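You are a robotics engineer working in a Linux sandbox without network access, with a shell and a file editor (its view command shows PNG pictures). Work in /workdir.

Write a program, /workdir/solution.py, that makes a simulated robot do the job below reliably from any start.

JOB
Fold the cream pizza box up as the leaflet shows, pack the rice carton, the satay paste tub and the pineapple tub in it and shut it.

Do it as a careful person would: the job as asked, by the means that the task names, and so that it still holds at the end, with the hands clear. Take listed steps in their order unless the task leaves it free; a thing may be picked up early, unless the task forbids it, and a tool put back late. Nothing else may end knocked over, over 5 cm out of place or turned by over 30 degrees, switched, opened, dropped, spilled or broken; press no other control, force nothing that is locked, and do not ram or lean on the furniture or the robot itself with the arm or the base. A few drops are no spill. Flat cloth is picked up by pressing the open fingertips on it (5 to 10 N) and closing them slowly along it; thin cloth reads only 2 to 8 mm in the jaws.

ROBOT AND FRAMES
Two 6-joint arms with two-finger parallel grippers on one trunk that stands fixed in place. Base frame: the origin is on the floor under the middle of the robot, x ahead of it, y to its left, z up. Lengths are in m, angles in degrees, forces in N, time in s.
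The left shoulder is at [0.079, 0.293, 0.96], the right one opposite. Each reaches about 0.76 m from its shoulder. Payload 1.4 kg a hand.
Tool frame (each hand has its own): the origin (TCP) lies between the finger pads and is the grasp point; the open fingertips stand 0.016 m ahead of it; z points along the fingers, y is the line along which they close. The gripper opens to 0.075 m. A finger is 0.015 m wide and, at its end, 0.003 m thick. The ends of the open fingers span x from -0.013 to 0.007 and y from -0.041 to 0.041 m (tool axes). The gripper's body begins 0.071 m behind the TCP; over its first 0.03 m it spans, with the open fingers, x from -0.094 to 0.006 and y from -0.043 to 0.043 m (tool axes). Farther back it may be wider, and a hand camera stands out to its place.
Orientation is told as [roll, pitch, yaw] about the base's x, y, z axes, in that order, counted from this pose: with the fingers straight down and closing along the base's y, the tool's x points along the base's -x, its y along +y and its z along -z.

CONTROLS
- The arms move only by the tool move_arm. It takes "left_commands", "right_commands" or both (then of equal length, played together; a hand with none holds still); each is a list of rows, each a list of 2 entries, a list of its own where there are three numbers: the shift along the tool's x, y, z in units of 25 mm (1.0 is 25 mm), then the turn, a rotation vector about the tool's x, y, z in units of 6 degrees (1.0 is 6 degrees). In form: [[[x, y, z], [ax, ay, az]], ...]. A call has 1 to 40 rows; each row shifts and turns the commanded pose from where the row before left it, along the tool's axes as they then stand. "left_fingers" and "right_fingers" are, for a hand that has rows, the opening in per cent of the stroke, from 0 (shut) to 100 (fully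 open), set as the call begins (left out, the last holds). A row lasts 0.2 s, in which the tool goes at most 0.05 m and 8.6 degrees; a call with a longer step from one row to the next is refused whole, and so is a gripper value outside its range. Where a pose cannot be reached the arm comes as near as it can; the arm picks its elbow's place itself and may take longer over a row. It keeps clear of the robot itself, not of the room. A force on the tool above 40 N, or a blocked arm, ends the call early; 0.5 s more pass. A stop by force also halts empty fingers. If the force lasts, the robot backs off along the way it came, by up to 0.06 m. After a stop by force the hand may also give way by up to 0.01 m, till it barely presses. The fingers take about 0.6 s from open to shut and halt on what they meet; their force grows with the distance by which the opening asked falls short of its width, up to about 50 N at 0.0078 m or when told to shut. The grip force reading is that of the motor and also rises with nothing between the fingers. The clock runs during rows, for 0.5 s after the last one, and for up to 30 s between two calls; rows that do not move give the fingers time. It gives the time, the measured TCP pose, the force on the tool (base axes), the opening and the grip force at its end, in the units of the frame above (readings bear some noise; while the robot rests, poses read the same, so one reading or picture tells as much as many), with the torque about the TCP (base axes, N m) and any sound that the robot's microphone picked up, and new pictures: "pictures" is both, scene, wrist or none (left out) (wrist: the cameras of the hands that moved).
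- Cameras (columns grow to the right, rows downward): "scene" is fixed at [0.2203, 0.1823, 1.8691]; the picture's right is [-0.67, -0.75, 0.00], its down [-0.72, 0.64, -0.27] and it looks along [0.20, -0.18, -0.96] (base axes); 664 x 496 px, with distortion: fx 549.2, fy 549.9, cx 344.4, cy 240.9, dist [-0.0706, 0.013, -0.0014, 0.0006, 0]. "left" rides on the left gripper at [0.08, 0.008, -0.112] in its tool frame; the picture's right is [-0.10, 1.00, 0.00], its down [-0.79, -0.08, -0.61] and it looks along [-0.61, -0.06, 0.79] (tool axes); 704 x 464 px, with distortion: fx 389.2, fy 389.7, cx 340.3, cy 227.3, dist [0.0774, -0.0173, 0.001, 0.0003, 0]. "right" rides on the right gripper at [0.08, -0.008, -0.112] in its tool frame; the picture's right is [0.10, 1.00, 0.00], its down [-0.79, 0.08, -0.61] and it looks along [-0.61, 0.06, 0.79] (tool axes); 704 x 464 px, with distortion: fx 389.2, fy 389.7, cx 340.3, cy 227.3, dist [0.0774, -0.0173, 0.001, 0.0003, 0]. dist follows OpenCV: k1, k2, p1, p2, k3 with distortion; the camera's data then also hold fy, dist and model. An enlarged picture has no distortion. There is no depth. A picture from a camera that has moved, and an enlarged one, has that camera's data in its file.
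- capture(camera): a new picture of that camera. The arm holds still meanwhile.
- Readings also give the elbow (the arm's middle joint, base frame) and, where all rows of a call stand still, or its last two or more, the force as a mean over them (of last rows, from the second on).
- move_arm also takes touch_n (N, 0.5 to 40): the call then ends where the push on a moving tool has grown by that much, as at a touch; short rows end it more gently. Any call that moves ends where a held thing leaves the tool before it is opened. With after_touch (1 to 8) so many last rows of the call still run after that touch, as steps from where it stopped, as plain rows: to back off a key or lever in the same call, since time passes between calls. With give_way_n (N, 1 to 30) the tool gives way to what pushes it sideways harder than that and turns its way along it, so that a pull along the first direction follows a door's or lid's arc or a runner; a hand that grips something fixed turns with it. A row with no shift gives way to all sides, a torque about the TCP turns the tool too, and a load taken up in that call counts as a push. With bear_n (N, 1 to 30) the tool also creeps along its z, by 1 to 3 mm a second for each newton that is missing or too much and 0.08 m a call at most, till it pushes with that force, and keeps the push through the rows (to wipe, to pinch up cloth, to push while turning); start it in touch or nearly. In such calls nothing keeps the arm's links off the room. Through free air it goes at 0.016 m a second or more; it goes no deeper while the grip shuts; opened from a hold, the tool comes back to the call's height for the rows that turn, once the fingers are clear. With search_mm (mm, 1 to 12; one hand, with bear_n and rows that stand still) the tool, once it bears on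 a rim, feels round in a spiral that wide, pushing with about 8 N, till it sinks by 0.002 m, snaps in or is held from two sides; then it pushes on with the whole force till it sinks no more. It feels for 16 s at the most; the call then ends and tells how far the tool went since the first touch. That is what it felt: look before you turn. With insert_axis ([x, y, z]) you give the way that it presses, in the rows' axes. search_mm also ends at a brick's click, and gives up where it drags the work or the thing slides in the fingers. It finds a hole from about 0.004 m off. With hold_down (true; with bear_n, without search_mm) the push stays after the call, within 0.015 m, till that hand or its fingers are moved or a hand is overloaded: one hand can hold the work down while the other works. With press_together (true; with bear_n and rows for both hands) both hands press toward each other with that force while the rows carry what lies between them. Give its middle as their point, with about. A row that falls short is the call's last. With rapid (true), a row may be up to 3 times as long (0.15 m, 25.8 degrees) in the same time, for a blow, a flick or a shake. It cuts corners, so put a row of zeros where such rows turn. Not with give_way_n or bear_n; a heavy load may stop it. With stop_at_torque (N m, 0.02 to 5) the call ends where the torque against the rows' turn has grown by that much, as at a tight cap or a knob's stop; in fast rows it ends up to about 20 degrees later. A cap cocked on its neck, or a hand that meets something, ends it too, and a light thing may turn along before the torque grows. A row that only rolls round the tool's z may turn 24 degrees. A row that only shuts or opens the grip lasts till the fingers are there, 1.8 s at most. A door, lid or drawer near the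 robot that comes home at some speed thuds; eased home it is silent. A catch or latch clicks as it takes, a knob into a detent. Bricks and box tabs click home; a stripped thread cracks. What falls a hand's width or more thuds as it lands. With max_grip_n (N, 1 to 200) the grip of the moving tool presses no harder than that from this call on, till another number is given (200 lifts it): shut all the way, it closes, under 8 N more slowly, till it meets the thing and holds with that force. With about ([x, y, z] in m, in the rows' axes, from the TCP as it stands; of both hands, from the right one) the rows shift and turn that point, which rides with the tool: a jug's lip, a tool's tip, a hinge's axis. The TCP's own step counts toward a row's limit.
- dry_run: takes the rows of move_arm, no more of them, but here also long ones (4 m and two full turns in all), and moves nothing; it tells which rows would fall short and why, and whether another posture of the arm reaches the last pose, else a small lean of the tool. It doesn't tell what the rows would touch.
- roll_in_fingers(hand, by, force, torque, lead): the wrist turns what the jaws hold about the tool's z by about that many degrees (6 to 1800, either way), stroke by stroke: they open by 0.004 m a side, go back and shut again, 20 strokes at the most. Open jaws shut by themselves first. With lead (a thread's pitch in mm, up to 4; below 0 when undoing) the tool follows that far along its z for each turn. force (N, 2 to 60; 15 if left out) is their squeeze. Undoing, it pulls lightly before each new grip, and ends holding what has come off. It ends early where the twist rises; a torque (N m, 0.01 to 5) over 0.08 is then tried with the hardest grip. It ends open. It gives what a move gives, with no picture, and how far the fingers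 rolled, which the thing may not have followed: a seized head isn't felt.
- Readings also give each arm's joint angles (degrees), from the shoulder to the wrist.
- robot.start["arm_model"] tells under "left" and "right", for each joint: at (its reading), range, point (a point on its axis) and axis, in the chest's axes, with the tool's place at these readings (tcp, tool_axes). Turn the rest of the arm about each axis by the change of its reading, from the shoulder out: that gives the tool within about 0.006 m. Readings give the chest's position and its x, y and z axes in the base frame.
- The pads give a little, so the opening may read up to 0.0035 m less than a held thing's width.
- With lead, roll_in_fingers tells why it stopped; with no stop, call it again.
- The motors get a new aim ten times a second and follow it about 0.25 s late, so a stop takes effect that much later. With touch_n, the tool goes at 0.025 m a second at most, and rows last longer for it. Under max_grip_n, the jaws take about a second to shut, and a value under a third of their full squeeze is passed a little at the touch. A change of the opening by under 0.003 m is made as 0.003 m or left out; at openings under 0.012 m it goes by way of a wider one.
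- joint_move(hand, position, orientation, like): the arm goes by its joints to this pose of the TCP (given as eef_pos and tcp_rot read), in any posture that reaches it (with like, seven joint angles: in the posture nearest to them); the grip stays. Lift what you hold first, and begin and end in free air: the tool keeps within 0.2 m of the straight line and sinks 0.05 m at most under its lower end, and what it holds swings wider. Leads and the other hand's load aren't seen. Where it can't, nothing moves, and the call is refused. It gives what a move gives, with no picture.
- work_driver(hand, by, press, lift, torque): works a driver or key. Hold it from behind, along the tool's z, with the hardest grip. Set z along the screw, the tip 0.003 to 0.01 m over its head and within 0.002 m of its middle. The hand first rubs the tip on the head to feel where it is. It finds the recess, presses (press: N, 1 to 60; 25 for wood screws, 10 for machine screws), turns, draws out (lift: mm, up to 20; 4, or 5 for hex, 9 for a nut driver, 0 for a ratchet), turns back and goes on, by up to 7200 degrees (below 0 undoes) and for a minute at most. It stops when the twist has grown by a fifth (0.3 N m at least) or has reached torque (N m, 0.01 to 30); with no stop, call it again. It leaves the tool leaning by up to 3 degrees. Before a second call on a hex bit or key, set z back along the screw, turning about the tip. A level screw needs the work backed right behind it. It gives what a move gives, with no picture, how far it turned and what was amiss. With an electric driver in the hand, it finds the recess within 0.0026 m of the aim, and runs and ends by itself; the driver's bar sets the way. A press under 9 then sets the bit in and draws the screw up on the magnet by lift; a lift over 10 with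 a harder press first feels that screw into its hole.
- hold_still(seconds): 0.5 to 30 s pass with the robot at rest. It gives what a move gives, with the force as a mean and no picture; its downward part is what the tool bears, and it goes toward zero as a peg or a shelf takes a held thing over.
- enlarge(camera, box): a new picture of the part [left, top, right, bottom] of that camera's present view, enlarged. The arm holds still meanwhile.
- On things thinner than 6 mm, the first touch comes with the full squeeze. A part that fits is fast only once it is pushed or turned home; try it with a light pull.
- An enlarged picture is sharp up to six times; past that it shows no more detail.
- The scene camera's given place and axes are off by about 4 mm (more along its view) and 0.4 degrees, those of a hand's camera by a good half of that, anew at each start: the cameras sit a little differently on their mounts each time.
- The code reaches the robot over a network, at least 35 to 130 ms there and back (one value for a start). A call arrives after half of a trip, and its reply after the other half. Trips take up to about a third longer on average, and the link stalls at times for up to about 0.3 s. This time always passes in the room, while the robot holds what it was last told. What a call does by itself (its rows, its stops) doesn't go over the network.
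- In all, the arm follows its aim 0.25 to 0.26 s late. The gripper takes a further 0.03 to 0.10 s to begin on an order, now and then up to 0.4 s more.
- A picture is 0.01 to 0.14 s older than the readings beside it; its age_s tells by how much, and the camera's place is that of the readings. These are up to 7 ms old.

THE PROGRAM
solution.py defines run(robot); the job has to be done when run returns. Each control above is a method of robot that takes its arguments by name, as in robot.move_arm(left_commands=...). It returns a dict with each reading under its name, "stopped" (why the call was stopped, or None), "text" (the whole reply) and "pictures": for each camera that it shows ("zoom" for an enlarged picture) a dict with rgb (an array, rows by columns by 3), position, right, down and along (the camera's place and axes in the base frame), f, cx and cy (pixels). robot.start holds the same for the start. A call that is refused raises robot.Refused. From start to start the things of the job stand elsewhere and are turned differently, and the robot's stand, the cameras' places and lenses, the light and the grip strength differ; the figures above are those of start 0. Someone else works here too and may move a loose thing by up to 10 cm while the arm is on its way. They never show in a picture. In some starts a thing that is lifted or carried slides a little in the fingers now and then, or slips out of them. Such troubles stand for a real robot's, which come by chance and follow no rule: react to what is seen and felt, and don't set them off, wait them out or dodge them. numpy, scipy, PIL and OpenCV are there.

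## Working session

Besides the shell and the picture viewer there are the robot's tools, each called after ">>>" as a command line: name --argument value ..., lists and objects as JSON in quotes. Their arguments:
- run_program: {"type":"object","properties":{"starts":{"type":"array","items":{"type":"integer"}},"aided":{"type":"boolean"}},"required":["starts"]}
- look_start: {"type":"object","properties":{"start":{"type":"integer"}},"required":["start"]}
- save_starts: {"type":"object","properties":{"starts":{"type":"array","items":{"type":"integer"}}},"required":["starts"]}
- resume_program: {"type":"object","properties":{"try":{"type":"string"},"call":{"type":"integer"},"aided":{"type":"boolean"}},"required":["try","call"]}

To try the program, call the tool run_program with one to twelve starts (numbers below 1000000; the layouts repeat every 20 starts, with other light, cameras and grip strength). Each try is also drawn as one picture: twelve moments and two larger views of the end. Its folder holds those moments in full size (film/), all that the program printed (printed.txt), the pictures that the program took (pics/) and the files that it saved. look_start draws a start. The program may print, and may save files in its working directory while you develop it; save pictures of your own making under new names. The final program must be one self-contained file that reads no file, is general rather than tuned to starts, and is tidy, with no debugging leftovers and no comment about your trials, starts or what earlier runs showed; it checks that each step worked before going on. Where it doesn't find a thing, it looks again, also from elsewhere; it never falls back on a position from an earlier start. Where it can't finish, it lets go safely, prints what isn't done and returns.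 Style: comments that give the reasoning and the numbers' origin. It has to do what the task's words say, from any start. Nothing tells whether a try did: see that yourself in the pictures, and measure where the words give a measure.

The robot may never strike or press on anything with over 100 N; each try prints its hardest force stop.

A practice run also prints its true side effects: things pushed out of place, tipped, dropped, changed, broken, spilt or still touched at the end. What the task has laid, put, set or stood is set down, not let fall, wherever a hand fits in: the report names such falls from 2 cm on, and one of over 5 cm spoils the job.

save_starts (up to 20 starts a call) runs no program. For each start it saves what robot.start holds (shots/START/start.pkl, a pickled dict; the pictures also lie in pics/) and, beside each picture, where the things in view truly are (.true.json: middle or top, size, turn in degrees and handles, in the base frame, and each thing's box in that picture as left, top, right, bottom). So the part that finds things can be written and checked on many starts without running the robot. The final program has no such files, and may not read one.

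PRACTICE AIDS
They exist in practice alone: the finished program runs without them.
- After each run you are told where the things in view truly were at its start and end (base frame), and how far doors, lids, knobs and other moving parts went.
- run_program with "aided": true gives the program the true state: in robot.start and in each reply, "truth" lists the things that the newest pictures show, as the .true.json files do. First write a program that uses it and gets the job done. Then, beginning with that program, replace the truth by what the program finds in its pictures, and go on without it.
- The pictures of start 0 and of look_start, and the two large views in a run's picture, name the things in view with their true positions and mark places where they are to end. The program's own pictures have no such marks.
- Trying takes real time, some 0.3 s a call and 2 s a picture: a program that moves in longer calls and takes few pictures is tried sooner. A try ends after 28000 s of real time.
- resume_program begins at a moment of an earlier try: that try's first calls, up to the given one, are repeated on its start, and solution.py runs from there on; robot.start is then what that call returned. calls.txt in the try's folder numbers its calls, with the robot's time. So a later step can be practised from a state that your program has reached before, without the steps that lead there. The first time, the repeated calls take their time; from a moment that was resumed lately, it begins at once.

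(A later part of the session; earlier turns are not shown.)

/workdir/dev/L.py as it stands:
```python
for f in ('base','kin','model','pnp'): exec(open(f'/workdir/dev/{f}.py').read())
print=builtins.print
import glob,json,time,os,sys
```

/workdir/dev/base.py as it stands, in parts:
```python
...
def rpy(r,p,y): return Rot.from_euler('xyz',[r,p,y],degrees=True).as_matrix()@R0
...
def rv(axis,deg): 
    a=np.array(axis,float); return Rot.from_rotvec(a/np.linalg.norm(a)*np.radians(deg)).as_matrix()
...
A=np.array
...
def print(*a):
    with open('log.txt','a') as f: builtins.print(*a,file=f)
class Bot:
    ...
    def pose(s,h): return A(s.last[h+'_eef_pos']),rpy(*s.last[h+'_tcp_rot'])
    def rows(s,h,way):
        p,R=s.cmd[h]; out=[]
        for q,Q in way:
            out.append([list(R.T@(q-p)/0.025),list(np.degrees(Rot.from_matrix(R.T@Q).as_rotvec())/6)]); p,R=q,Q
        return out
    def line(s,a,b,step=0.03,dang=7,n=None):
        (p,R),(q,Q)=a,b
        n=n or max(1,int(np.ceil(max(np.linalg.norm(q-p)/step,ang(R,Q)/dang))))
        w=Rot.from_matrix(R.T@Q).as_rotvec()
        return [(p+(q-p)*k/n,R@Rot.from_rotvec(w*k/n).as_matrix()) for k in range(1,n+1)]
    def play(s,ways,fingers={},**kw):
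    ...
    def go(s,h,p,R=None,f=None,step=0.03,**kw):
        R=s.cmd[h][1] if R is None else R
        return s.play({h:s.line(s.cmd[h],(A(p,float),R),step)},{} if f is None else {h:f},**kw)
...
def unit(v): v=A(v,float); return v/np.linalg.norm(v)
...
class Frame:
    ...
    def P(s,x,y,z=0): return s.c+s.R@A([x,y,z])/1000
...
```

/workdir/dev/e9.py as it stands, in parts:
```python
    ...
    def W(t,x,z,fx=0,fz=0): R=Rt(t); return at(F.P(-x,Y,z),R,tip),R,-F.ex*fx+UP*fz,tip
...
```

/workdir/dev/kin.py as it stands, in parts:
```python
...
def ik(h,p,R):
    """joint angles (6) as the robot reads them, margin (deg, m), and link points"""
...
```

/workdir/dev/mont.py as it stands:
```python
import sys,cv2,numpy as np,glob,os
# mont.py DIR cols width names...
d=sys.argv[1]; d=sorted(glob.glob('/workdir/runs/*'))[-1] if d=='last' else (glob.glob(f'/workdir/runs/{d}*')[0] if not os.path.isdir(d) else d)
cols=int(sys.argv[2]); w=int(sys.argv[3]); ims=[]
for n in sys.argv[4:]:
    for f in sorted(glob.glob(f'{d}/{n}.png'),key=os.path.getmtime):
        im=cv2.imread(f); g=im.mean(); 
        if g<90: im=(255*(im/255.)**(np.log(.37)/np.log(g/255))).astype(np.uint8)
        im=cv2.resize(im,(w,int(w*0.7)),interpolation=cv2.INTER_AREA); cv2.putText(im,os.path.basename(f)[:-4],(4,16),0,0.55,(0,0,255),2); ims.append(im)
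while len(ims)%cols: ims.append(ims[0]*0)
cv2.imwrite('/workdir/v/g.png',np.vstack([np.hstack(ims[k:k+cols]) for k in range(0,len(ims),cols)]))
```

>>> run_program --starts '[14]' --aided true

```text
start 14: the program crashed; ended at 13 s after 7 calls; force stops 0; side effects: kit box is still touched; picture: runs/023_start14/film.png
truly, at the start (base frame, m): cream pizza box middle [0.385, 0.036, 0.742], turned -4.0 degrees; rice carton middle [0.541, -0.269, 0.764], turned -99.0 degrees; cream pizza box inside top [0.385, 0.038, 0.743], turned -4.0 degrees; satay paste tub middle [0.37, -0.243, 0.765], turned -99.0 degrees; pineapple tub middle [0.454, -0.256, 0.765], turned -99.0 degrees; cream pizza box left side middle [0.281, 0.043, 0.742], turned to -0.0 degrees (shut 90.0, open 0.0); cream pizza box left back ear middle [0.288, 0.151, 0.742], turned to -0.0 degrees (shut 90.0, open 0.0); rice kit board middle [0.454, -0.256, 0.744], turned -99.0 degrees; cream pizza box back wall middle [0.392, 0.145, 0.742], turned to -0.0 degrees (shut 90.0, open 0.0); cream pizza box inner wall middle [0.374, -0.124, 0.742], turned to 0.0 degrees (shut 90.0, open 0.0); cream pizza box wall top middle [0.376, -0.099, 0.742], turned to 0.0 degrees (shut 90.0, open 0.0); cream pizza box left front ear middle [0.274, -0.069, 0.742], turned to -0.0 degrees (shut 90.0, open 0.0); cream pizza box front wall middle [0.377, -0.073, 0.742], turned to -0.0 degrees (shut 90.0, open 0.0); cream pizza box right side middle [0.489, 0.029, 0.742], turned to -0.0 degrees (shut 90.0, open 0.0); cream pizza box left lid wing middle [0.305, 0.258, 0.741], turned to 0.0 degrees (shut 90.0, open 0.0); cream pizza box right back ear middle [0.496, 0.137, 0.742], turned to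 -0.0 degrees (shut 90.0, open 0.0)
truly, at the end (base frame, m): cream pizza box middle [0.385, 0.036, 0.741], turned -4.0 degrees; rice carton middle [0.541, -0.269, 0.764], turned -99.0 degrees; cream pizza box inside top [0.385, 0.038, 0.743], turned -4.0 degrees; satay paste tub middle [0.37, -0.243, 0.765], turned -99.0 degrees; pineapple tub middle [0.454, -0.256, 0.765], turned -99.0 degrees; cream pizza box back wall middle [0.392, 0.145, 0.741], turned to 0.1 degrees (shut 90.0, open 0.0); cream pizza box left front ear middle [0.274, -0.069, 0.742], turned to -0.0 degrees (shut 90.0, open 0.0); cream pizza box right back ear middle [0.496, 0.137, 0.741], turned to 0.1 degrees (shut 90.0, open 0.0); cream pizza box left back ear middle [0.288, 0.151, 0.741], turned to 0.1 degrees (shut 90.0, open 0.0); cream pizza box left side middle [0.281, 0.043, 0.741], turned to 0.1 degrees (shut 90.0, open 0.0); cream pizza box right side middle [0.489, 0.029, 0.741], turned to 0.1 degrees (shut 90.0, open 0.0); cream pizza box front wall middle [0.377, -0.073, 0.742], turned to 0.0 degrees (shut 90.0, open 0.0); cream pizza box lid middle [0.399, 0.249, 0.742], turned to -0.1 degrees (shut 90.0, open 0.0); cream pizza box wall top middle [0.376, -0.099, 0.742], turned to -0.0 degrees (shut 90.0, open 0.0); cream pizza box inner wall middle [0.374, -0.124, 0.742], turned to -0.0 degrees (shut 90.0, open 0.0); cream pizza box right lid wing middle [0.493, 0.245, 0.741], turned to 0.0 degrees (shut 90.0, open 0.0)
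truly, parts that move: cream pizza box left side turns from 90 (shut) to 0 (open) degrees: -0 at the start, -0 to 0.1 on the way, 0.1 at the end; cream pizza box left back ear turns from 90 (shut) to 0 (open) degrees: -0 at the start, -0 to 0.1 on the way, 0.1 at the end; cream pizza box back wall turns from 90 (shut) to 0 (open) degrees: -0 at the start, -0 to 0.1 on the way, 0.1 at the end; cream pizza box inner wall turns from 90 (shut) to 0 (open) degrees: 0 at the start, 0 to 0 on the way, -0 at the end; cream pizza box wall top turns from 90 (shut) to 0 (open) degrees: 0 at the start, 0 to 0 on the way, -0 at the end; cream pizza box left front ear turns from 90 (shut) to 0 (open) degrees: -0 at the start, -0 to -0 on the way, -0 at the end; cream pizza box front wall turns from 90 (shut) to 0 (open) degrees: -0 at the start, -0 to -0 on the way, 0 at the end; cream pizza box right side turns from 90 (shut) to 0 (open) degrees: -0 at the start, -0 to 0.1 on the way, 0.1 at the end
Traceback (most recent call last):
  File "solution.py", line 285, in run
    b.move(h,W(3,131,80),100)
    ~~~~~~^^^^^^^^^^^^^^^^^^^
  File "solution.py", line 265, in move
    if 'other arm' in r['text'] or r['stopped'] and 'touch_n' not in kw: raise SystemError('short')
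                                                                         ^^^^^^^^^^^^^^^^^^^^^^^^^^
SystemError: short
```

```bash
cd /workdir; dev/lg | sed 's/array//g; s/z \[[^]]*\]//; s/gap.*//'; python3 dev/mont.py last 5 380 'r*'
```

```text
 l t 10.0 tip- [-0.8 66.2  3.4] tip+ [-0.8 66.2  3.4]  F [-1.2  1.1 18.2] 
   >> right hand out of reach, approached as far as the arm can: row 13 (row 13: the arm would meet the other arm; short by 0.008 m and 2.0 degrees)
    ~~~~~~^^^^^^^^^^^^^^^^^^^
  File "solution.py", line 265, in move
    if 'other arm' in r['text'] or r['stopped'] and 'touch_n' not in kw: raise SystemError('short')
                                                                         ^^^^^^^^^^^^^^^^^^^^^^^^^^
SystemError: shortTraceback (most recent call last):
  File "/workdir/dev/mont.py", line 11, in <module>
    cv2.imwrite('/workdir/v/g.png',np.vstack([np.hstack(ims[k:k+cols]) for k in range(0,len(ims),cols)]))
                                   ~~~~~~~~~^^^^^^^^^^^^^^^^^^^^^^^^^^^^^^^^^^^^^^^^^^^^^^^^^^^^^^^^^^^^
    return _nx.concatenate(arrs, 0, dtype=dtype, casting=casting)
           ~~~~~~~~~~~~~~~^^^^^^^^^^^^^^^^^^^^^^^^^^^^^^^^^^^^^^^
ValueError: need at least one array to concatenate
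```

```bash
cd /workdir; cat > dev/e11.py <<'E'
def run(robot):
    b=Bot(robot); rng=np.random.default_rng(0); out=[]
    b.play({'left':b.line(b.cmd['left'],(A([.33,.25,.9]),rpy(0,0,0)),n=10),'right':b.line(b.cmd['right'],(A([.33,-.25,.9]),rpy(0,0,0)),n=10)},{'left':100,'right':100})
    for g in ((100,100),(0,0),(0,100)):
      b.play({h:[b.cmd[h]]*4 for h in b.cmd},{'left':g[0],'right':g[1]})
      n=0
      while n<260:
        c=A([rng.uniform(.25,.45),rng.uniform(-.08,.08),rng.uniform(.76,.84)]); P={}; ok=True
        for h,sg in (('left',1),('right',-1)):
            R=rv([rng.normal(),rng.normal(),0],rng.uniform(0,40))@rv([1,0,0],-sg*rng.uniform(0,35))@rpy(0,0,-sg*rng.uniform(-50,140))
            p=c+A([rng.uniform(-.08,.08),0,rng.uniform(-.02,.04)])
            P[h]=[(p+A([0,sg*y,0]),R) for y in ([.22]+list(np.arange(.14,-.031,-.005)))]
            for w in P[h][::5]:
                q,m,reach,_=ik(h,*w); ok&=m>3 and reach>.01
        if not ok: continue
        r=robot.dry_run(**{h+'_commands':b.rows(h,P[h]) for h in P}); n+=1
        out.append((g,P,r['text']))
        if n<4: print(r['text'])
    pickle.dump(out,open('dry.pkl','wb'))
E
dev/mk e11
```

```text
(no output)
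```

>>> run_program --starts '[14]'

```text
start 14: the program ran to its end; ended at 110 s after 784 calls; force stops 0; side effects: none; picture: runs/024_start14/film.png
truly, at the start (base frame, m): cream pizza box middle [0.385, 0.036, 0.742], turned -4.0 degrees; rice carton middle [0.541, -0.269, 0.764], turned -99.0 degrees; cream pizza box inside top [0.385, 0.038, 0.743], turned -4.0 degrees; satay paste tub middle [0.37, -0.243, 0.765], turned -99.0 degrees; pineapple tub middle [0.454, -0.256, 0.765], turned -99.0 degrees; cream pizza box left side middle [0.281, 0.043, 0.742], turned to -0.0 degrees (shut 90.0, open 0.0); cream pizza box left back ear middle [0.288, 0.151, 0.742], turned to -0.0 degrees (shut 90.0, open 0.0); rice kit board middle [0.454, -0.256, 0.744], turned -99.0 degrees; cream pizza box back wall middle [0.392, 0.145, 0.742], turned to -0.0 degrees (shut 90.0, open 0.0); cream pizza box inner wall middle [0.374, -0.124, 0.742], turned to 0.0 degrees (shut 90.0, open 0.0); cream pizza box wall top middle [0.376, -0.099, 0.742], turned to 0.0 degrees (shut 90.0, open 0.0); cream pizza box left front ear middle [0.274, -0.069, 0.742], turned to -0.0 degrees (shut 90.0, open 0.0); cream pizza box front wall middle [0.377, -0.073, 0.742], turned to -0.0 degrees (shut 90.0, open 0.0); cream pizza box right side middle [0.489, 0.029, 0.742], turned to -0.0 degrees (shut 90.0, open 0.0); cream pizza box left lid wing middle [0.305, 0.258, 0.741], turned to 0.0 degrees (shut 90.0, open 0.0); cream pizza box right back ear middle [0.496, 0.137, 0.742], turned to -0.0 degrees (shut 90.0, open 0.0)
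truly, at the end (base frame, m): cream pizza box middle [0.385, 0.036, 0.742], turned -4.0 degrees; rice carton middle [0.541, -0.269, 0.764], turned -99.0 degrees; cream pizza box inside top [0.385, 0.038, 0.743], turned -4.0 degrees; satay paste tub middle [0.37, -0.243, 0.765], turned -99.0 degrees; pineapple tub middle [0.454, -0.256, 0.765], turned -99.0 degrees; cream pizza box left lid wing middle [0.305, 0.258, 0.741], turned to 0.0 degrees (shut 90.0, open 0.0); cream pizza box lid middle [0.399, 0.249, 0.741], turned to 0.0 degrees (shut 90.0, open 0.0); cream pizza box left back ear middle [0.288, 0.151, 0.742], turned to -0.0 degrees (shut 90.0, open 0.0); rice kit board middle [0.454, -0.256, 0.744], turned -99.0 degrees; cream pizza box back wall middle [0.392, 0.145, 0.742], turned to -0.0 degrees (shut 90.0, open 0.0); cream pizza box lid flap middle [0.406, 0.348, 0.741], turned to -0.0 degrees (shut 90.0, open 0.0); cream pizza box inner wall middle [0.374, -0.124, 0.742], turned to 0.0 degrees (shut 90.0, open 0.0); cream pizza box wall top middle [0.376, -0.099, 0.742], turned to 0.0 degrees (shut 90.0, open 0.0); cream pizza box right lid wing middle [0.493, 0.245, 0.741], turned to 0.0 degrees (shut 90.0, open 0.0); cream pizza box front wall middle [0.377, -0.073, 0.742], turned to -0.0 degrees (shut 90.0, open 0.0); cream pizza box left front ear middle [0.274, -0.069, 0.742], turned to -0.0 degrees (shut 90.0, open 0.0)
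truly, parts that move: cream pizza box left side turns from 90 (shut) to 0 (open) degrees: -0 at the start, -0 to -0 on the way, -0 at the end; cream pizza box left back ear turns from 90 (shut) to 0 (open) degrees: -0 at the start, -0 to -0 on the way, -0 at the end; cream pizza box back wall turns from 90 (shut) to 0 (open) degrees: -0 at the start, -0 to -0 on the way, -0 at the end; cream pizza box inner wall turns from 90 (shut) to 0 (open) degrees: 0 at the start, 0 to 0 on the way, 0 at the end; cream pizza box wall top turns from 90 (shut) to 0 (open) degrees: 0 at the start, 0 to 0 on the way, 0 at the end; cream pizza box left front ear turns from 90 (shut) to 0 (open) degrees: -0 at the start, -0 to -0 on the way, -0 at the end; cream pizza box front wall turns from 90 (shut) to 0 (open) degrees: -0 at the start, -0 to -0 on the way, -0 at the end; cream pizza box right side turns from 90 (shut) to 0 (open) degrees: -0 at the start, -0 to -0 on the way, -0 at the end
```

```bash
cd /workdir; d=$(ls -d runs/* | tail -1); head -c 2500 $d/log.txt
```

```text
left hand would fall short: row 35 (row 35: the arm would meet the other arm; short by 0.004 m and 0.0 degrees; another posture of the arm reaches the last pose)
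every row is in reach
left hand would fall short: row 1, 2, 3, 4, 5, 6, 7, 8, 9, 10, 11, 12, 13, 14, 15, 16, 17, 18, 19, 20, 21, 22, 23, 24, 25, 26, 27, 28, 29, 30, 31, 32, 33, 34, 35, 36 (row 1: the arm would meet the robot's body; short by 0.023 m and 15.0 degrees; no clear posture reaches the last pose from here; it does with the tool turned by [-26.0, 14.0, 3.0] degrees about the base axes)
every row is in reach
every row is in reach
left hand would fall short: row 17 (row 17: the arm would meet the other arm; short by 0.004 m and 0.0 degrees; another posture of the arm reaches the last pose)
every row is in reach
every row is in reach
every row is in reach
```

```bash
cd /workdir
cat > dev/e11.py <<'E'
def run(robot):
    b=Bot(robot); rng=np.random.default_rng(0); out=[]
    def rnd(sg): return rv([rng.normal(),rng.normal(),0],rng.uniform(0,40))@rv([1,0,0],-sg*rng.uniform(0,35))@rpy(0,0,-sg*rng.uniform(-50,140))
    def good(h,p,R):
        q,m,reach,L=ik(h,p,R); return m>4 and reach>.01 and L[3][0]>.2 and (p+R@A([.1,0,-.11]))[0]>.18
    b.go('right',[.3,-.42,.95],rpy(0,0,0))
    for k in range(60):
        while 1:
            p=A([rng.uniform(.28,.42),rng.uniform(-.03,.1),rng.uniform(.82,.86)]); R=rnd(1)
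            if good('left',p,R) and min((p+R@A(v))[2] for v in ([-.1,.05,-.035],[-.1,-.05,-.035],[.11,0,-.1],[0,.05,.016],[0,-.05,.016]))>.77: break
        g=(rng.choice([0,100]),rng.choice([0,100]))
        b.go('left',p,R,int(g[0])); b.play({'right':[b.cmd['right']]*3},{'right':int(g[1])})
        n=0
        while n<22:
            Q=rnd(-1); c=p+A([rng.uniform(-.09,.09),0,rng.uniform(-.05,.05)])
            P=[(c+A([0,-y,0]),Q) for y in np.linspace(.27,-.042,40)]
            if not all(good('right',*w) for w in P[::6]+P[-1:]): continue
            r=robot.dry_run(right_commands=b.rows('right',P)); n+=1
            out.append((g,b.cmd['left'],b.pose('left'),P,r['text']))
    pickle.dump(out,open('dry.pkl','wb'))
E
dev/mk e11
```

```text
(no output)
```

>>> run_program --starts '[14]' --aided true

```text
start 14: the program ran to its end; ended at 410 s after 1441 calls; force stops 0; side effects: none; picture: runs/025_start14/film.png
truly, at the start (base frame, m): cream pizza box middle [0.385, 0.036, 0.742], turned -4.0 degrees; rice carton middle [0.541, -0.269, 0.764], turned -99.0 degrees; cream pizza box inside top [0.385, 0.038, 0.743], turned -4.0 degrees; satay paste tub middle [0.37, -0.243, 0.765], turned -99.0 degrees; pineapple tub middle [0.454, -0.256, 0.765], turned -99.0 degrees; cream pizza box left side middle [0.281, 0.043, 0.742], turned to -0.0 degrees (shut 90.0, open 0.0); cream pizza box left back ear middle [0.288, 0.151, 0.742], turned to -0.0 degrees (shut 90.0, open 0.0); rice kit board middle [0.454, -0.256, 0.744], turned -99.0 degrees; cream pizza box back wall middle [0.392, 0.145, 0.742], turned to -0.0 degrees (shut 90.0, open 0.0); cream pizza box inner wall middle [0.374, -0.124, 0.742], turned to 0.0 degrees (shut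 90.0, open 0.0); cream pizza box wall top middle [0.376, -0.099, 0.742], turned to 0.0 degrees (shut 90.0, open 0.0); cream pizza box left front ear middle [0.274, -0.069, 0.742], turned to -0.0 degrees (shut 90.0, open 0.0); cream pizza box front wall middle [0.377, -0.073, 0.742], turned to -0.0 degrees (shut 90.0, open 0.0); cream pizza box right side middle [0.489, 0.029, 0.742], turned to -0.0 degrees (shut 90.0, open 0.0); cream pizza box left lid wing middle [0.305, 0.258, 0.741], turned to 0.0 degrees (shut 90.0, open 0.0); cream pizza box right back ear middle [0.496, 0.137, 0.742], turned to -0.0 degrees (shut 90.0, open 0.0)
truly, at the end (base frame, m): cream pizza box middle [0.385, 0.036, 0.742], turned -4.0 degrees; rice carton middle [0.541, -0.269, 0.764], turned -99.0 degrees; cream pizza box inside top [0.385, 0.038, 0.743], turned -4.0 degrees; satay paste tub middle [0.37, -0.243, 0.765], turned -99.0 degrees; pineapple tub middle [0.454, -0.256, 0.765], turned -99.0 degrees; cream pizza box right front ear middle [0.481, -0.083, 0.742], turned to -0.0 degrees (shut 90.0, open 0.0); rice kit board middle [0.454, -0.256, 0.744], turned -99.0 degrees; cream pizza box inner wall middle [0.374, -0.124, 0.742], turned to 0.0 degrees (shut 90.0, open 0.0); cream pizza box wall top middle [0.376, -0.099, 0.742], turned to 0.0 degrees (shut 90.0, open 0.0); cream pizza box front wall middle [0.377, -0.073, 0.742], turned to -0.0 degrees (shut 90.0, open 0.0); cream pizza box right side middle [0.489, 0.029, 0.742], turned to -0.0 degrees (shut 90.0, open 0.0); cream pizza box left front ear middle [0.274, -0.069, 0.742], turned to -0.0 degrees (shut 90.0, open 0.0); pizza box leaflet middle [0.722, -0.009, 0.873], turned -93.0 degrees; cream pizza box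 left side middle [0.281, 0.043, 0.742], turned to -0.0 degrees (shut 90.0, open 0.0); cream pizza box right back ear middle [0.496, 0.137, 0.742], turned to -0.0 degrees (shut 90.0, open 0.0); cream pizza box back wall middle [0.392, 0.145, 0.742], turned to -0.0 degrees (shut 90.0, open 0.0)
truly, parts that move: cream pizza box left side turns from 90 (shut) to 0 (open) degrees: -0 at the start, -0 to -0 on the way, -0 at the end; cream pizza box left back ear turns from 90 (shut) to 0 (open) degrees: -0 at the start, -0 to -0 on the way, -0 at the end; cream pizza box back wall turns from 90 (shut) to 0 (open) degrees: -0 at the start, -0 to -0 on the way, -0 at the end; cream pizza box inner wall turns from 90 (shut) to 0 (open) degrees: 0 at the start, 0 to 0 on the way, 0 at the end; cream pizza box wall top turns from 90 (shut) to 0 (open) degrees: 0 at the start, 0 to 0 on the way, 0 at the end; cream pizza box left front ear turns from 90 (shut) to 0 (open) degrees: -0 at the start, -0 to -0 on the way, -0 at the end; cream pizza box front wall turns from 90 (shut) to 0 (open) degrees: -0 at the start, -0 to -0 on the way, -0 at the end; cream pizza box right side turns from 90 (shut) to 0 (open) degrees: -0 at the start, -0 to -0 on the way, -0 at the end
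```

```bash
cd /workdir; d=$(ls -d runs/* | tail -1); python3 -c "
import pickle,re,collections
o=pickle.load(open('$d/dry.pkl','rb')); print(len(o))
print(collections.Counter(re.sub(r'[\d.,-]+ ?','',x[-1])[:110] for x in o).most_common(8))
for x in o[:4]: print(x[-1][:300])
"
```

```text
1320
[('right hand would fall short: row (row : the arm would meet the other arm; short by m and degrees; no clear pos', 1056), ('every row is in reach', 204), ('right hand would fall short: row (row : the arm would meet the other arm; short by m and degrees; another post', 56), ("right hand would fall short: row (row : the arm would meet the robot's body; short by m and degrees; no clear ", 4)]
every row is in reach
right hand would fall short: row 27, 28, 29, 30, 31, 32, 33, 34, 35, 36, 37, 38, 39, 40 (row 27: the arm would meet the other arm; short by 0.008 m and 0.0 degrees; no clear posture reaches the last pose from here; it does with the tool turned by [0.0, 15.0, 1.0] degrees about the base axes)
right hand would fall short: row 29, 30, 31, 32, 33, 34, 35, 36, 37, 38, 39, 40 (row 29: the arm would meet the other arm; short by 0.006 m and 0.0 degrees; no clear posture reaches the last pose from here; it does with the tool turned by [-12.0, 9.0, 3.0] degrees about the base axes)
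every row is in reach
```

```bash
cd /workdir; cat > dev/caps.py <<'E'
def links(h,p,R):
    """frames (origin, axes) of forearm, wrist link 4, link 5 and the tool"""
    q,_,_,(S,E,J4,W)=ik(h,p,R); az=np.arctan2(W[1]-(.3 if h=='left' else -.3),W[0]-.06); n=A([-np.sin(az),np.cos(az),0])
    f=unit(J4-E); u=unit(W-J4); a5=np.cross(u,n); z=R[:,2]
    return [(J4,np.stack([np.cross(n,f),n,f],1)),(W,np.stack([np.cross(n,u),n,u],1)),(W,np.stack([np.cross(n,u),np.cross(z,np.cross(n,u)),z],1)),(p,R)]
def segdist(a0,a1,b0,b1):
    d1,d2,r=a1-a0,b1-b0,a0-b0; dot=lambda x,y:(x*y).sum(-1)
    a,e,f,c,b=dot(d1,d1)+1e-12,dot(d2,d2)+1e-12,dot(d2,r),dot(d1,r),dot(d1,d2)
    s=np.clip((b*f-c*e)/(a*e-b*b+1e-14),0,1); t=np.clip((b*s+f)/e,0,1); s=np.clip((b*t-c)/a,0,1)
    return np.linalg.norm(r+d1*s[...,None]-d2*t[...,None],axis=-1)
E
cat > /tmp/a.py <<'E'
exec(open('/workdir/dev/L.py').read()); exec(open('/workdir/dev/caps.py').read())
import re
o=pickle.load(open('runs/025_start14/dry.pkl','rb')); D=[]
for g,cl,pl,P,t in o:
    m=re.search(r'\(row (\d+): the arm would meet the other arm; short by ([\d.]+) m and ([\d.]+)',t)
    if m and int(m[1])>1:
        k=int(m[1])-1; w=(P[k][0]-A([0,float(m[2]),0]),P[k][1]); D.append((g,links('left',*cl),links('right',*w),1))
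    elif 'every' in t:
        for k in (25,32,39): D.append((g,links('left',*cl),links('right',*P[k]),0))
O=A([[[l[0] for l in d[1+i]] for i in (0,1)] for d in D]); RR=A([[[l[1] for l in d[1+i]] for i in (0,1)] for d in D]); G=A([d[0] for d in D])/100*.0375; B=A([d[3] for d in D])
# link, finger side, p0, p1, r  (mm)
C=[(0,0,[0,0,-220],[0,0,-20],35),(0,0,[0,-25,0],[0,25,0],35),(1,0,[0,0,-70],[0,0,-10],32),(1,0,[-30,0,0],[30,0,0],33),(2,0,[0,0,0],[0,0,60],33),
(3,0,[-44,-30,-85],[-44,30,-85],25),(3,0,[-80,-30,-75],[-80,30,-75],15),(3,0,[-5,-30,-75],[-5,30,-75],15),(3,0,[-20,0,-140],[80,0,-125],8),(3,0,[80,0,-115],[85,0,-120],15)]
for s in (1,): C+=[(3,1,[0,2,14],[0,12,-50],6),(3,1,[0,2,14],[-85,12,-45],6),(3,1,[0,15,-50],[-85,15,-45],12)]
L=A([c[0] for c in C]); FS=A([c[1] for c in C]); x0=A([np.r_[c[2],c[3],c[4]] for c in C],float)
def dist(x,full=False):
    x=x.reshape(-1,7)/1000; S=[]
    for i in (0,1):
        pts=np.broadcast_to(x[None,:,:6].reshape(1,-1,2,3),(len(D),len(x),2,3)).copy(); pts[...,1]+=(FS[None]*G[:,i,None])[...,None]
        mir=pts[:,FS==1]*[1,-1,1]; pts=np.concatenate([pts,mir],1); LL=np.r_[L,L[FS==1]]
        S.append(np.einsum('ncij,nckj->ncki',RR[:,i][:,LL],pts)+O[:,i][:,LL][:,:,None])
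    r=np.r_[x[:,6],x[FS==1,6]]
    d=segdist(S[0][:,:,None,0],S[0][:,:,None,1],S[1][:,None,:,0],S[1][:,None,:,1])-r[:,None]-r[None]
    return d*1000 if full else d.min((1,2))*1000
def res(x):
    d=dist(x); return np.r_[np.where(B==1,d,np.minimum(d,0)),(x-x0.ravel())*.15]
print('init',np.percentile(dist(x0)[B==1],[5,25,50,75,95]))
r=least_squares(res,x0.ravel(),loss='soft_l1',f_scale=3,max_nfev=25,diff_step=None,x_scale=10)
d=dist(r.x); print('fit',np.percentile(d[B==1],[1,5,25,50,75,95,99]).round(1),'free min',np.percentile(d[B==0],[0,1,5]))
F=dist(r.x,True)[B==1]; k=F.reshape(len(F),-1).argmin(1); n=F.shape[1]; cnt=np.bincount(np.r_[k//n,k%n],minlength=n)
for c,x,m in zip(C,r.x.reshape(-1,7),cnt): print(c[:2],x.round(0),m)
pickle.dump((C,r.x),open('/tmp/caps.pkl','wb'))
E
time python3 /tmp/a.py
```

```text
init [-38.9491 -18.2526   9.2998  73.1288 139.9933]
fit [-2.5 -2.1 -1.1  0.1  2.   8.7 17.3] free min [-2.7132 -2.386  -2.0217]
(0, 0) [  31.   14. -217.   -8.    2.  -22.   -0.] 2
(0, 0) [  1. -33.  14.   1.  28.   3.   1.] 8
(1, 0) [ 13.  -8. -71.  -7.   4.  -0.   2.] 25
(1, 0) [-176.   21.   -2.   60.    1.   11.    1.] 105
(2, 0) [  0.  -1.  -0.   0.  -5.  59. -75.] 0
(3, 0) [-44. -41. -85. -44.  44. -85. -10.] 0
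(3, 0) [-151. -170.  -64.  -88.  218.  -59.    1.] 300
(3, 0) [ -3. -72. -81.  -3.  45. -81.   0.] 79
(3, 0) [ -33.    1. -138.   84.   -0. -131.    0.] 40
(3, 0) [  33.   74. -183.  117.   15. -117.    1.] 33
(3, 1) [151. 241. 178. -51. -43. -78.   1.] 247
(3, 1) [  20.   88.  178. -107.   14.  -80.    1.] 194
(3, 1) [ 132.   73.  -87. -369.   93.  112.    1.] 353
real	2m33.931s
user	2m16.171s
sys	0m19.482s
```

```bash
cd /workdir; head -5 runs/025_start14/log.txt | cut -c1-200; sed -i "s/links('left',\*cl)/links('left',*pl)/g" /tmp/a.py; sed -i "s/^r=least_squares.*/print(np.percentile([np.linalg.norm(x[1][0]-x[2][0])*1000 for x in o],[10,50,90]))\nr=least_squares(res,x0.ravel(),loss='soft_l1',f_scale=3,max_nfev=14,x_scale=10)/" /tmp/a.py; time python3 /tmp/a.py
```

```text
   >> left hand out of reach, approached as far as the arm can: row 7 (row 7: joint 6 at its end (1 is at the shoulder); short by 0.002 m and 6.0 degrees)
   >> left hand out of reach, approached as far as the arm can: row 1 (row 1: joint 6 at its end (1 is at the shoulder); short by 0.007 m and 7.0 degrees)
   >> left hand out of reach, approached as far as the arm can: row 1 (row 1: joint 6 at its end (1 is at the shoulder); short by 0.007 m and 6.0 degrees)
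   >> left hand out of reach, approached as far as the arm can: row 8 (row 8: joint 4 at its end (1 is at the shoulder); short by 0.009 m and 6.0 degrees)
   >> left hand out of reach, approached as far as the arm can: row 1 (row 1: joint 6 at its end (1 is at the shoulder); short by 0.009 m and 4.0 degrees)
init [-32.3757 -17.9869  -3.8982  15.0507  36.3135]
[  2.6573 109.311  243.9115]
fit [-11.3  -6.3  -2.3   0.    2.6   8.1  15.5] free min [-10.2535  -4.5377  -1.3903]
(0, 0) [ -35.  -35. -250.  -15.    7.  -35.   35.] 51
(0, 0) [ 0. -9.  9. -5. 11.  7. 39.] 116
(1, 0) [ -5.  21. -54. -15.  -9. -24.  28.] 62
(1, 0) [-72.  -0.  -1.   8.  -0.  -2.  33.] 925
(2, 0) [ 1.  2.  0.  6. -0. 41. -5.] 0
(3, 0) [-40. -47. -98. -48.  40. -94.   1.] 59
(3, 0) [-91. -49. -89. -87.  43. -77.   3.] 134
(3, 0) [ -6. -47. -79.  -2.  43. -75.   1.] 69
(3, 0) [ -21.   -6. -134.   79.    2. -118.    2.] 55
(3, 0) [  86.   -2. -110.   97.    5. -124.    6.] 204
(3, 1) [  8.   2.  18.  -3.  16. -48.   1.] 31
(3, 1) [ -3.   4.  14. -88.  11. -48.   1.] 48
(3, 1) [ 13.  29. -43. -96.  24. -53.   1.] 112
real	1m0.589s
user	0m53.876s
sys	0m7.832s
```

```bash
cd /workdir; ls dev runs; cat dev/mk; cat dev/base.py
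```

```text
dev:
L.py
arm.py
base.py
caps.py
dump.py
e1.py
e10.py
e11.py
e2.py
e3.py
e4.py
e5.py
e6.py
e7.py
e8.py
e9.py
kin.py
lg
mk
model.py
mont.py
pnp.py
rect.py
rect2.py
top.py

runs:
002_start14
003_start15
004_start11
005_start11
006_start11
007_start11
008_start11
009_start11
010_start16
011_start11
012_start15
013_start10
013_start14
014_start14
015_start14
016_start14
017_start14
018_start14
019_start14
020_start14
021_start14
022_start14
023_start14
024_start14
025_start14
#!/bin/bash
cd /workdir; cat dev/base.py dev/kin.py dev/model.py dev/pnp.py dev/arm.py dev/$1.py > solution.py; python3 -m py_compile solution.py
import numpy as np, cv2, pickle
from scipy.spatial.transform import Rotation as Rot
np.set_printoptions(precision=4,suppress=True,linewidth=200)
R0=np.diag([-1.,1,-1])
def rpy(r,p,y): return Rot.from_euler('xyz',[r,p,y],degrees=True).as_matrix()@R0
def to_rpy(R): return Rot.from_matrix(R@R0).as_euler('xyz',degrees=True)
def rv(axis,deg): 
    a=np.array(axis,float); return Rot.from_rotvec(a/np.linalg.norm(a)*np.radians(deg)).as_matrix()
def ang(A,B): return np.degrees(Rot.from_matrix(A.T@B).magnitude())
A=np.array
import builtins
def print(*a):
    with open('log.txt','a') as f: builtins.print(*a,file=f)
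class Bot:
    def __init__(s,robot,cmd=None):
        s.r=robot; s.last=robot.start; s.n=0; s.T={}
        s.cmd=cmd or {h:s.pose(h) for h in ('left','right')}
        s.note(robot.start)
    def note(s,r):
        t=r.get('truth')
        if t:
            if isinstance(t,dict): t=t['things']
            s.new=[]
            for x in t:
                n=x['name'].replace('cream pizza ','');n=n.replace('box ','') if n!='box' else n
                s.T[n]=x; s.new.append(n)
    def extra(s):
        for l in s.last['text'].split('\n'):
            if not l.startswith(('t:','left_','right_','chest','left joints allow','right joints allow')): print('   >>',l)
    def pose(s,h): return A(s.last[h+'_eef_pos']),rpy(*s.last[h+'_tcp_rot'])
    def rows(s,h,way):
        p,R=s.cmd[h]; out=[]
        for q,Q in way:
            out.append([list(R.T@(q-p)/0.025),list(np.degrees(Rot.from_matrix(R.T@Q).as_rotvec())/6)]); p,R=q,Q
        return out
    def line(s,a,b,step=0.03,dang=7,n=None):
        (p,R),(q,Q)=a,b
        n=n or max(1,int(np.ceil(max(np.linalg.norm(q-p)/step,ang(R,Q)/dang))))
        w=Rot.from_matrix(R.T@Q).as_rotvec()
        return [(p+(q-p)*k/n,R@Rot.from_rotvec(w*k/n).as_matrix()) for k in range(1,n+1)]
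    def play(s,ways,fingers={},**kw):
        if len(ways)==1:
            for h,w in ways.items(): ways={h:[x for a,c in zip([s.cmd[h]]+w,w) for x in s.line(a,c,0.048,8.3)]}
        n=max(len(w) for w in ways.values())
        ways={h:w+[w[-1]]*(n-len(w)) for h,w in ways.items()}
        for i in range(0,n,40):
            a={h+'_commands':s.rows(h,w[i:i+40]) for h,w in ways.items()}
            for h,f in fingers.items(): a[h+'_fingers']=f
            k=dict(kw)
            if i+40<n: k.pop('pictures',None)
            s.last=s.r.move_arm(**a,**k); s.note(s.last); s.extra()
            for h,w in ways.items(): s.cmd[h]=w[i:i+40][-1]
            with open('data.pkl','ab') as fo: pickle.dump((dict(s.cmd),{k:v for k,v in s.last.items() if k not in ('pictures','truth','text')}),fo)
            if s.last['stopped']:
                print('STOP',s.last['stopped'])
                for h in ways: s.cmd[h]=s.pose(h)
                break
        return s.last
    def go(s,h,p,R=None,f=None,step=0.03,**kw):
        R=s.cmd[h][1] if R is None else R
        return s.play({h:s.line(s.cmd[h],(A(p,float),R),step)},{} if f is None else {h:f},**kw)
    def show(s,h,tag=''):
        p,R=s.pose(h); c,C=s.cmd[h]
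        print(tag,h,'t',s.last['t'],'pos',p,'err mm',np.round((p-c)*1000,1),'rot',np.round(np.degrees(Rot.from_matrix(R@C.T).as_rotvec()),1),'F',s.last[h+'_ft_force'],'gap',s.last[h+'_finger_gap'])
    def save(s,name,pic):
        cv2.imwrite(name+'.png',pic['rgb'][...,::-1]); pickle.dump(pic,open(name+'.pkl','wb'))
    def snap(s,cam,name=None):
        r=s.r.capture(camera=cam); s.note(r); pic=r['pictures'][cam]
        if name: s.save(name,pic)
        return pic
    def zoom(s,P,rad,name=None,cam='scene'):
        c=s.r.start['pictures'][cam] if cam=='scene' and 'scene' in s.r.start['pictures'] else s.snap(cam)
        uv=project(c,A([P],float))[0]; d=np.linalg.norm(A(P)-c['position']); w=rad*c['f']/d; H,W=c['rgb'].shape[:2]
        b=[max(0,uv[0]-w*W/H),max(0,uv[1]-w),min(W,uv[0]+w*W/H),min(H,uv[1]+w)]
        r=s.r.enlarge(camera=cam,box=[int(x) for x in b]); s.note(r); pic=r['pictures']['zoom']
        if name: s.save(name,pic)
        return pic
    def crop(s,cam,box,name):
        r=s.r.enlarge(camera=cam,box=box); s.note(r); s.save(name,r['pictures']['zoom'])
    def angles(s,tag=''):
        b=s.T['box']
        print(tag,'box',b['centre'],b['yaw'],b['tilt'],' '.join(f"{''.join(w[0] for w in k.split()).upper()}={v['now']:.0f}" for k,v in s.T.items() if 'now' in v and k in s.new and abs(v['now'])>0.6),'| unseen',','.join(''.join(w[0] for w in k.split()).upper() for k,v in s.T.items() if ('now' in v or k=='box') and k not in s.new))
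def project(c,P):
    X=(P-c['position'])@A([c['right'],c['down'],c['along']]).T
    x,y=X[...,0]/X[...,2],X[...,1]/X[...,2]
    if 'dist' in c:
        k1,k2,p1,p2,k3=c['dist']; r=x*x+y*y; g=1+k1*r+k2*r*r+k3*r**3
        x,y=x*g+2*p1*x*y+p2*(r+2*x*x),y*g+p1*(r+2*y*y)+2*p2*x*y
    return np.stack([c['f']*x+c['cx'],c.get('fy',c['f'])*y+c['cy']],-1)
def unit(v): v=A(v,float); return v/np.linalg.norm(v)
def tool(z,xh):
    z=unit(z); x=unit(A(xh,float)-z*(z@A(xh,float))); return np.stack([x,np.cross(z,x),z],1)
UP=A([0,0,1.])
class Frame:
    def __init__(s,c,yaw):
        s.c=A([c[0],c[1],0.74]); s.R=rv(UP,yaw); s.ex,s.ey=s.R[:,0],s.R[:,1]; s.yaw=yaw
    def P(s,x,y,z=0): return s.c+s.R@A([x,y,z])/1000
    def inv(s,p): return np.round(s.R.T@(p-s.c)*1000,1)
def sind(a): return np.sin(np.radians(a))
def cosd(a): return np.cos(np.radians(a))
def at(P,R,tip): return P-R@A(tip)
```

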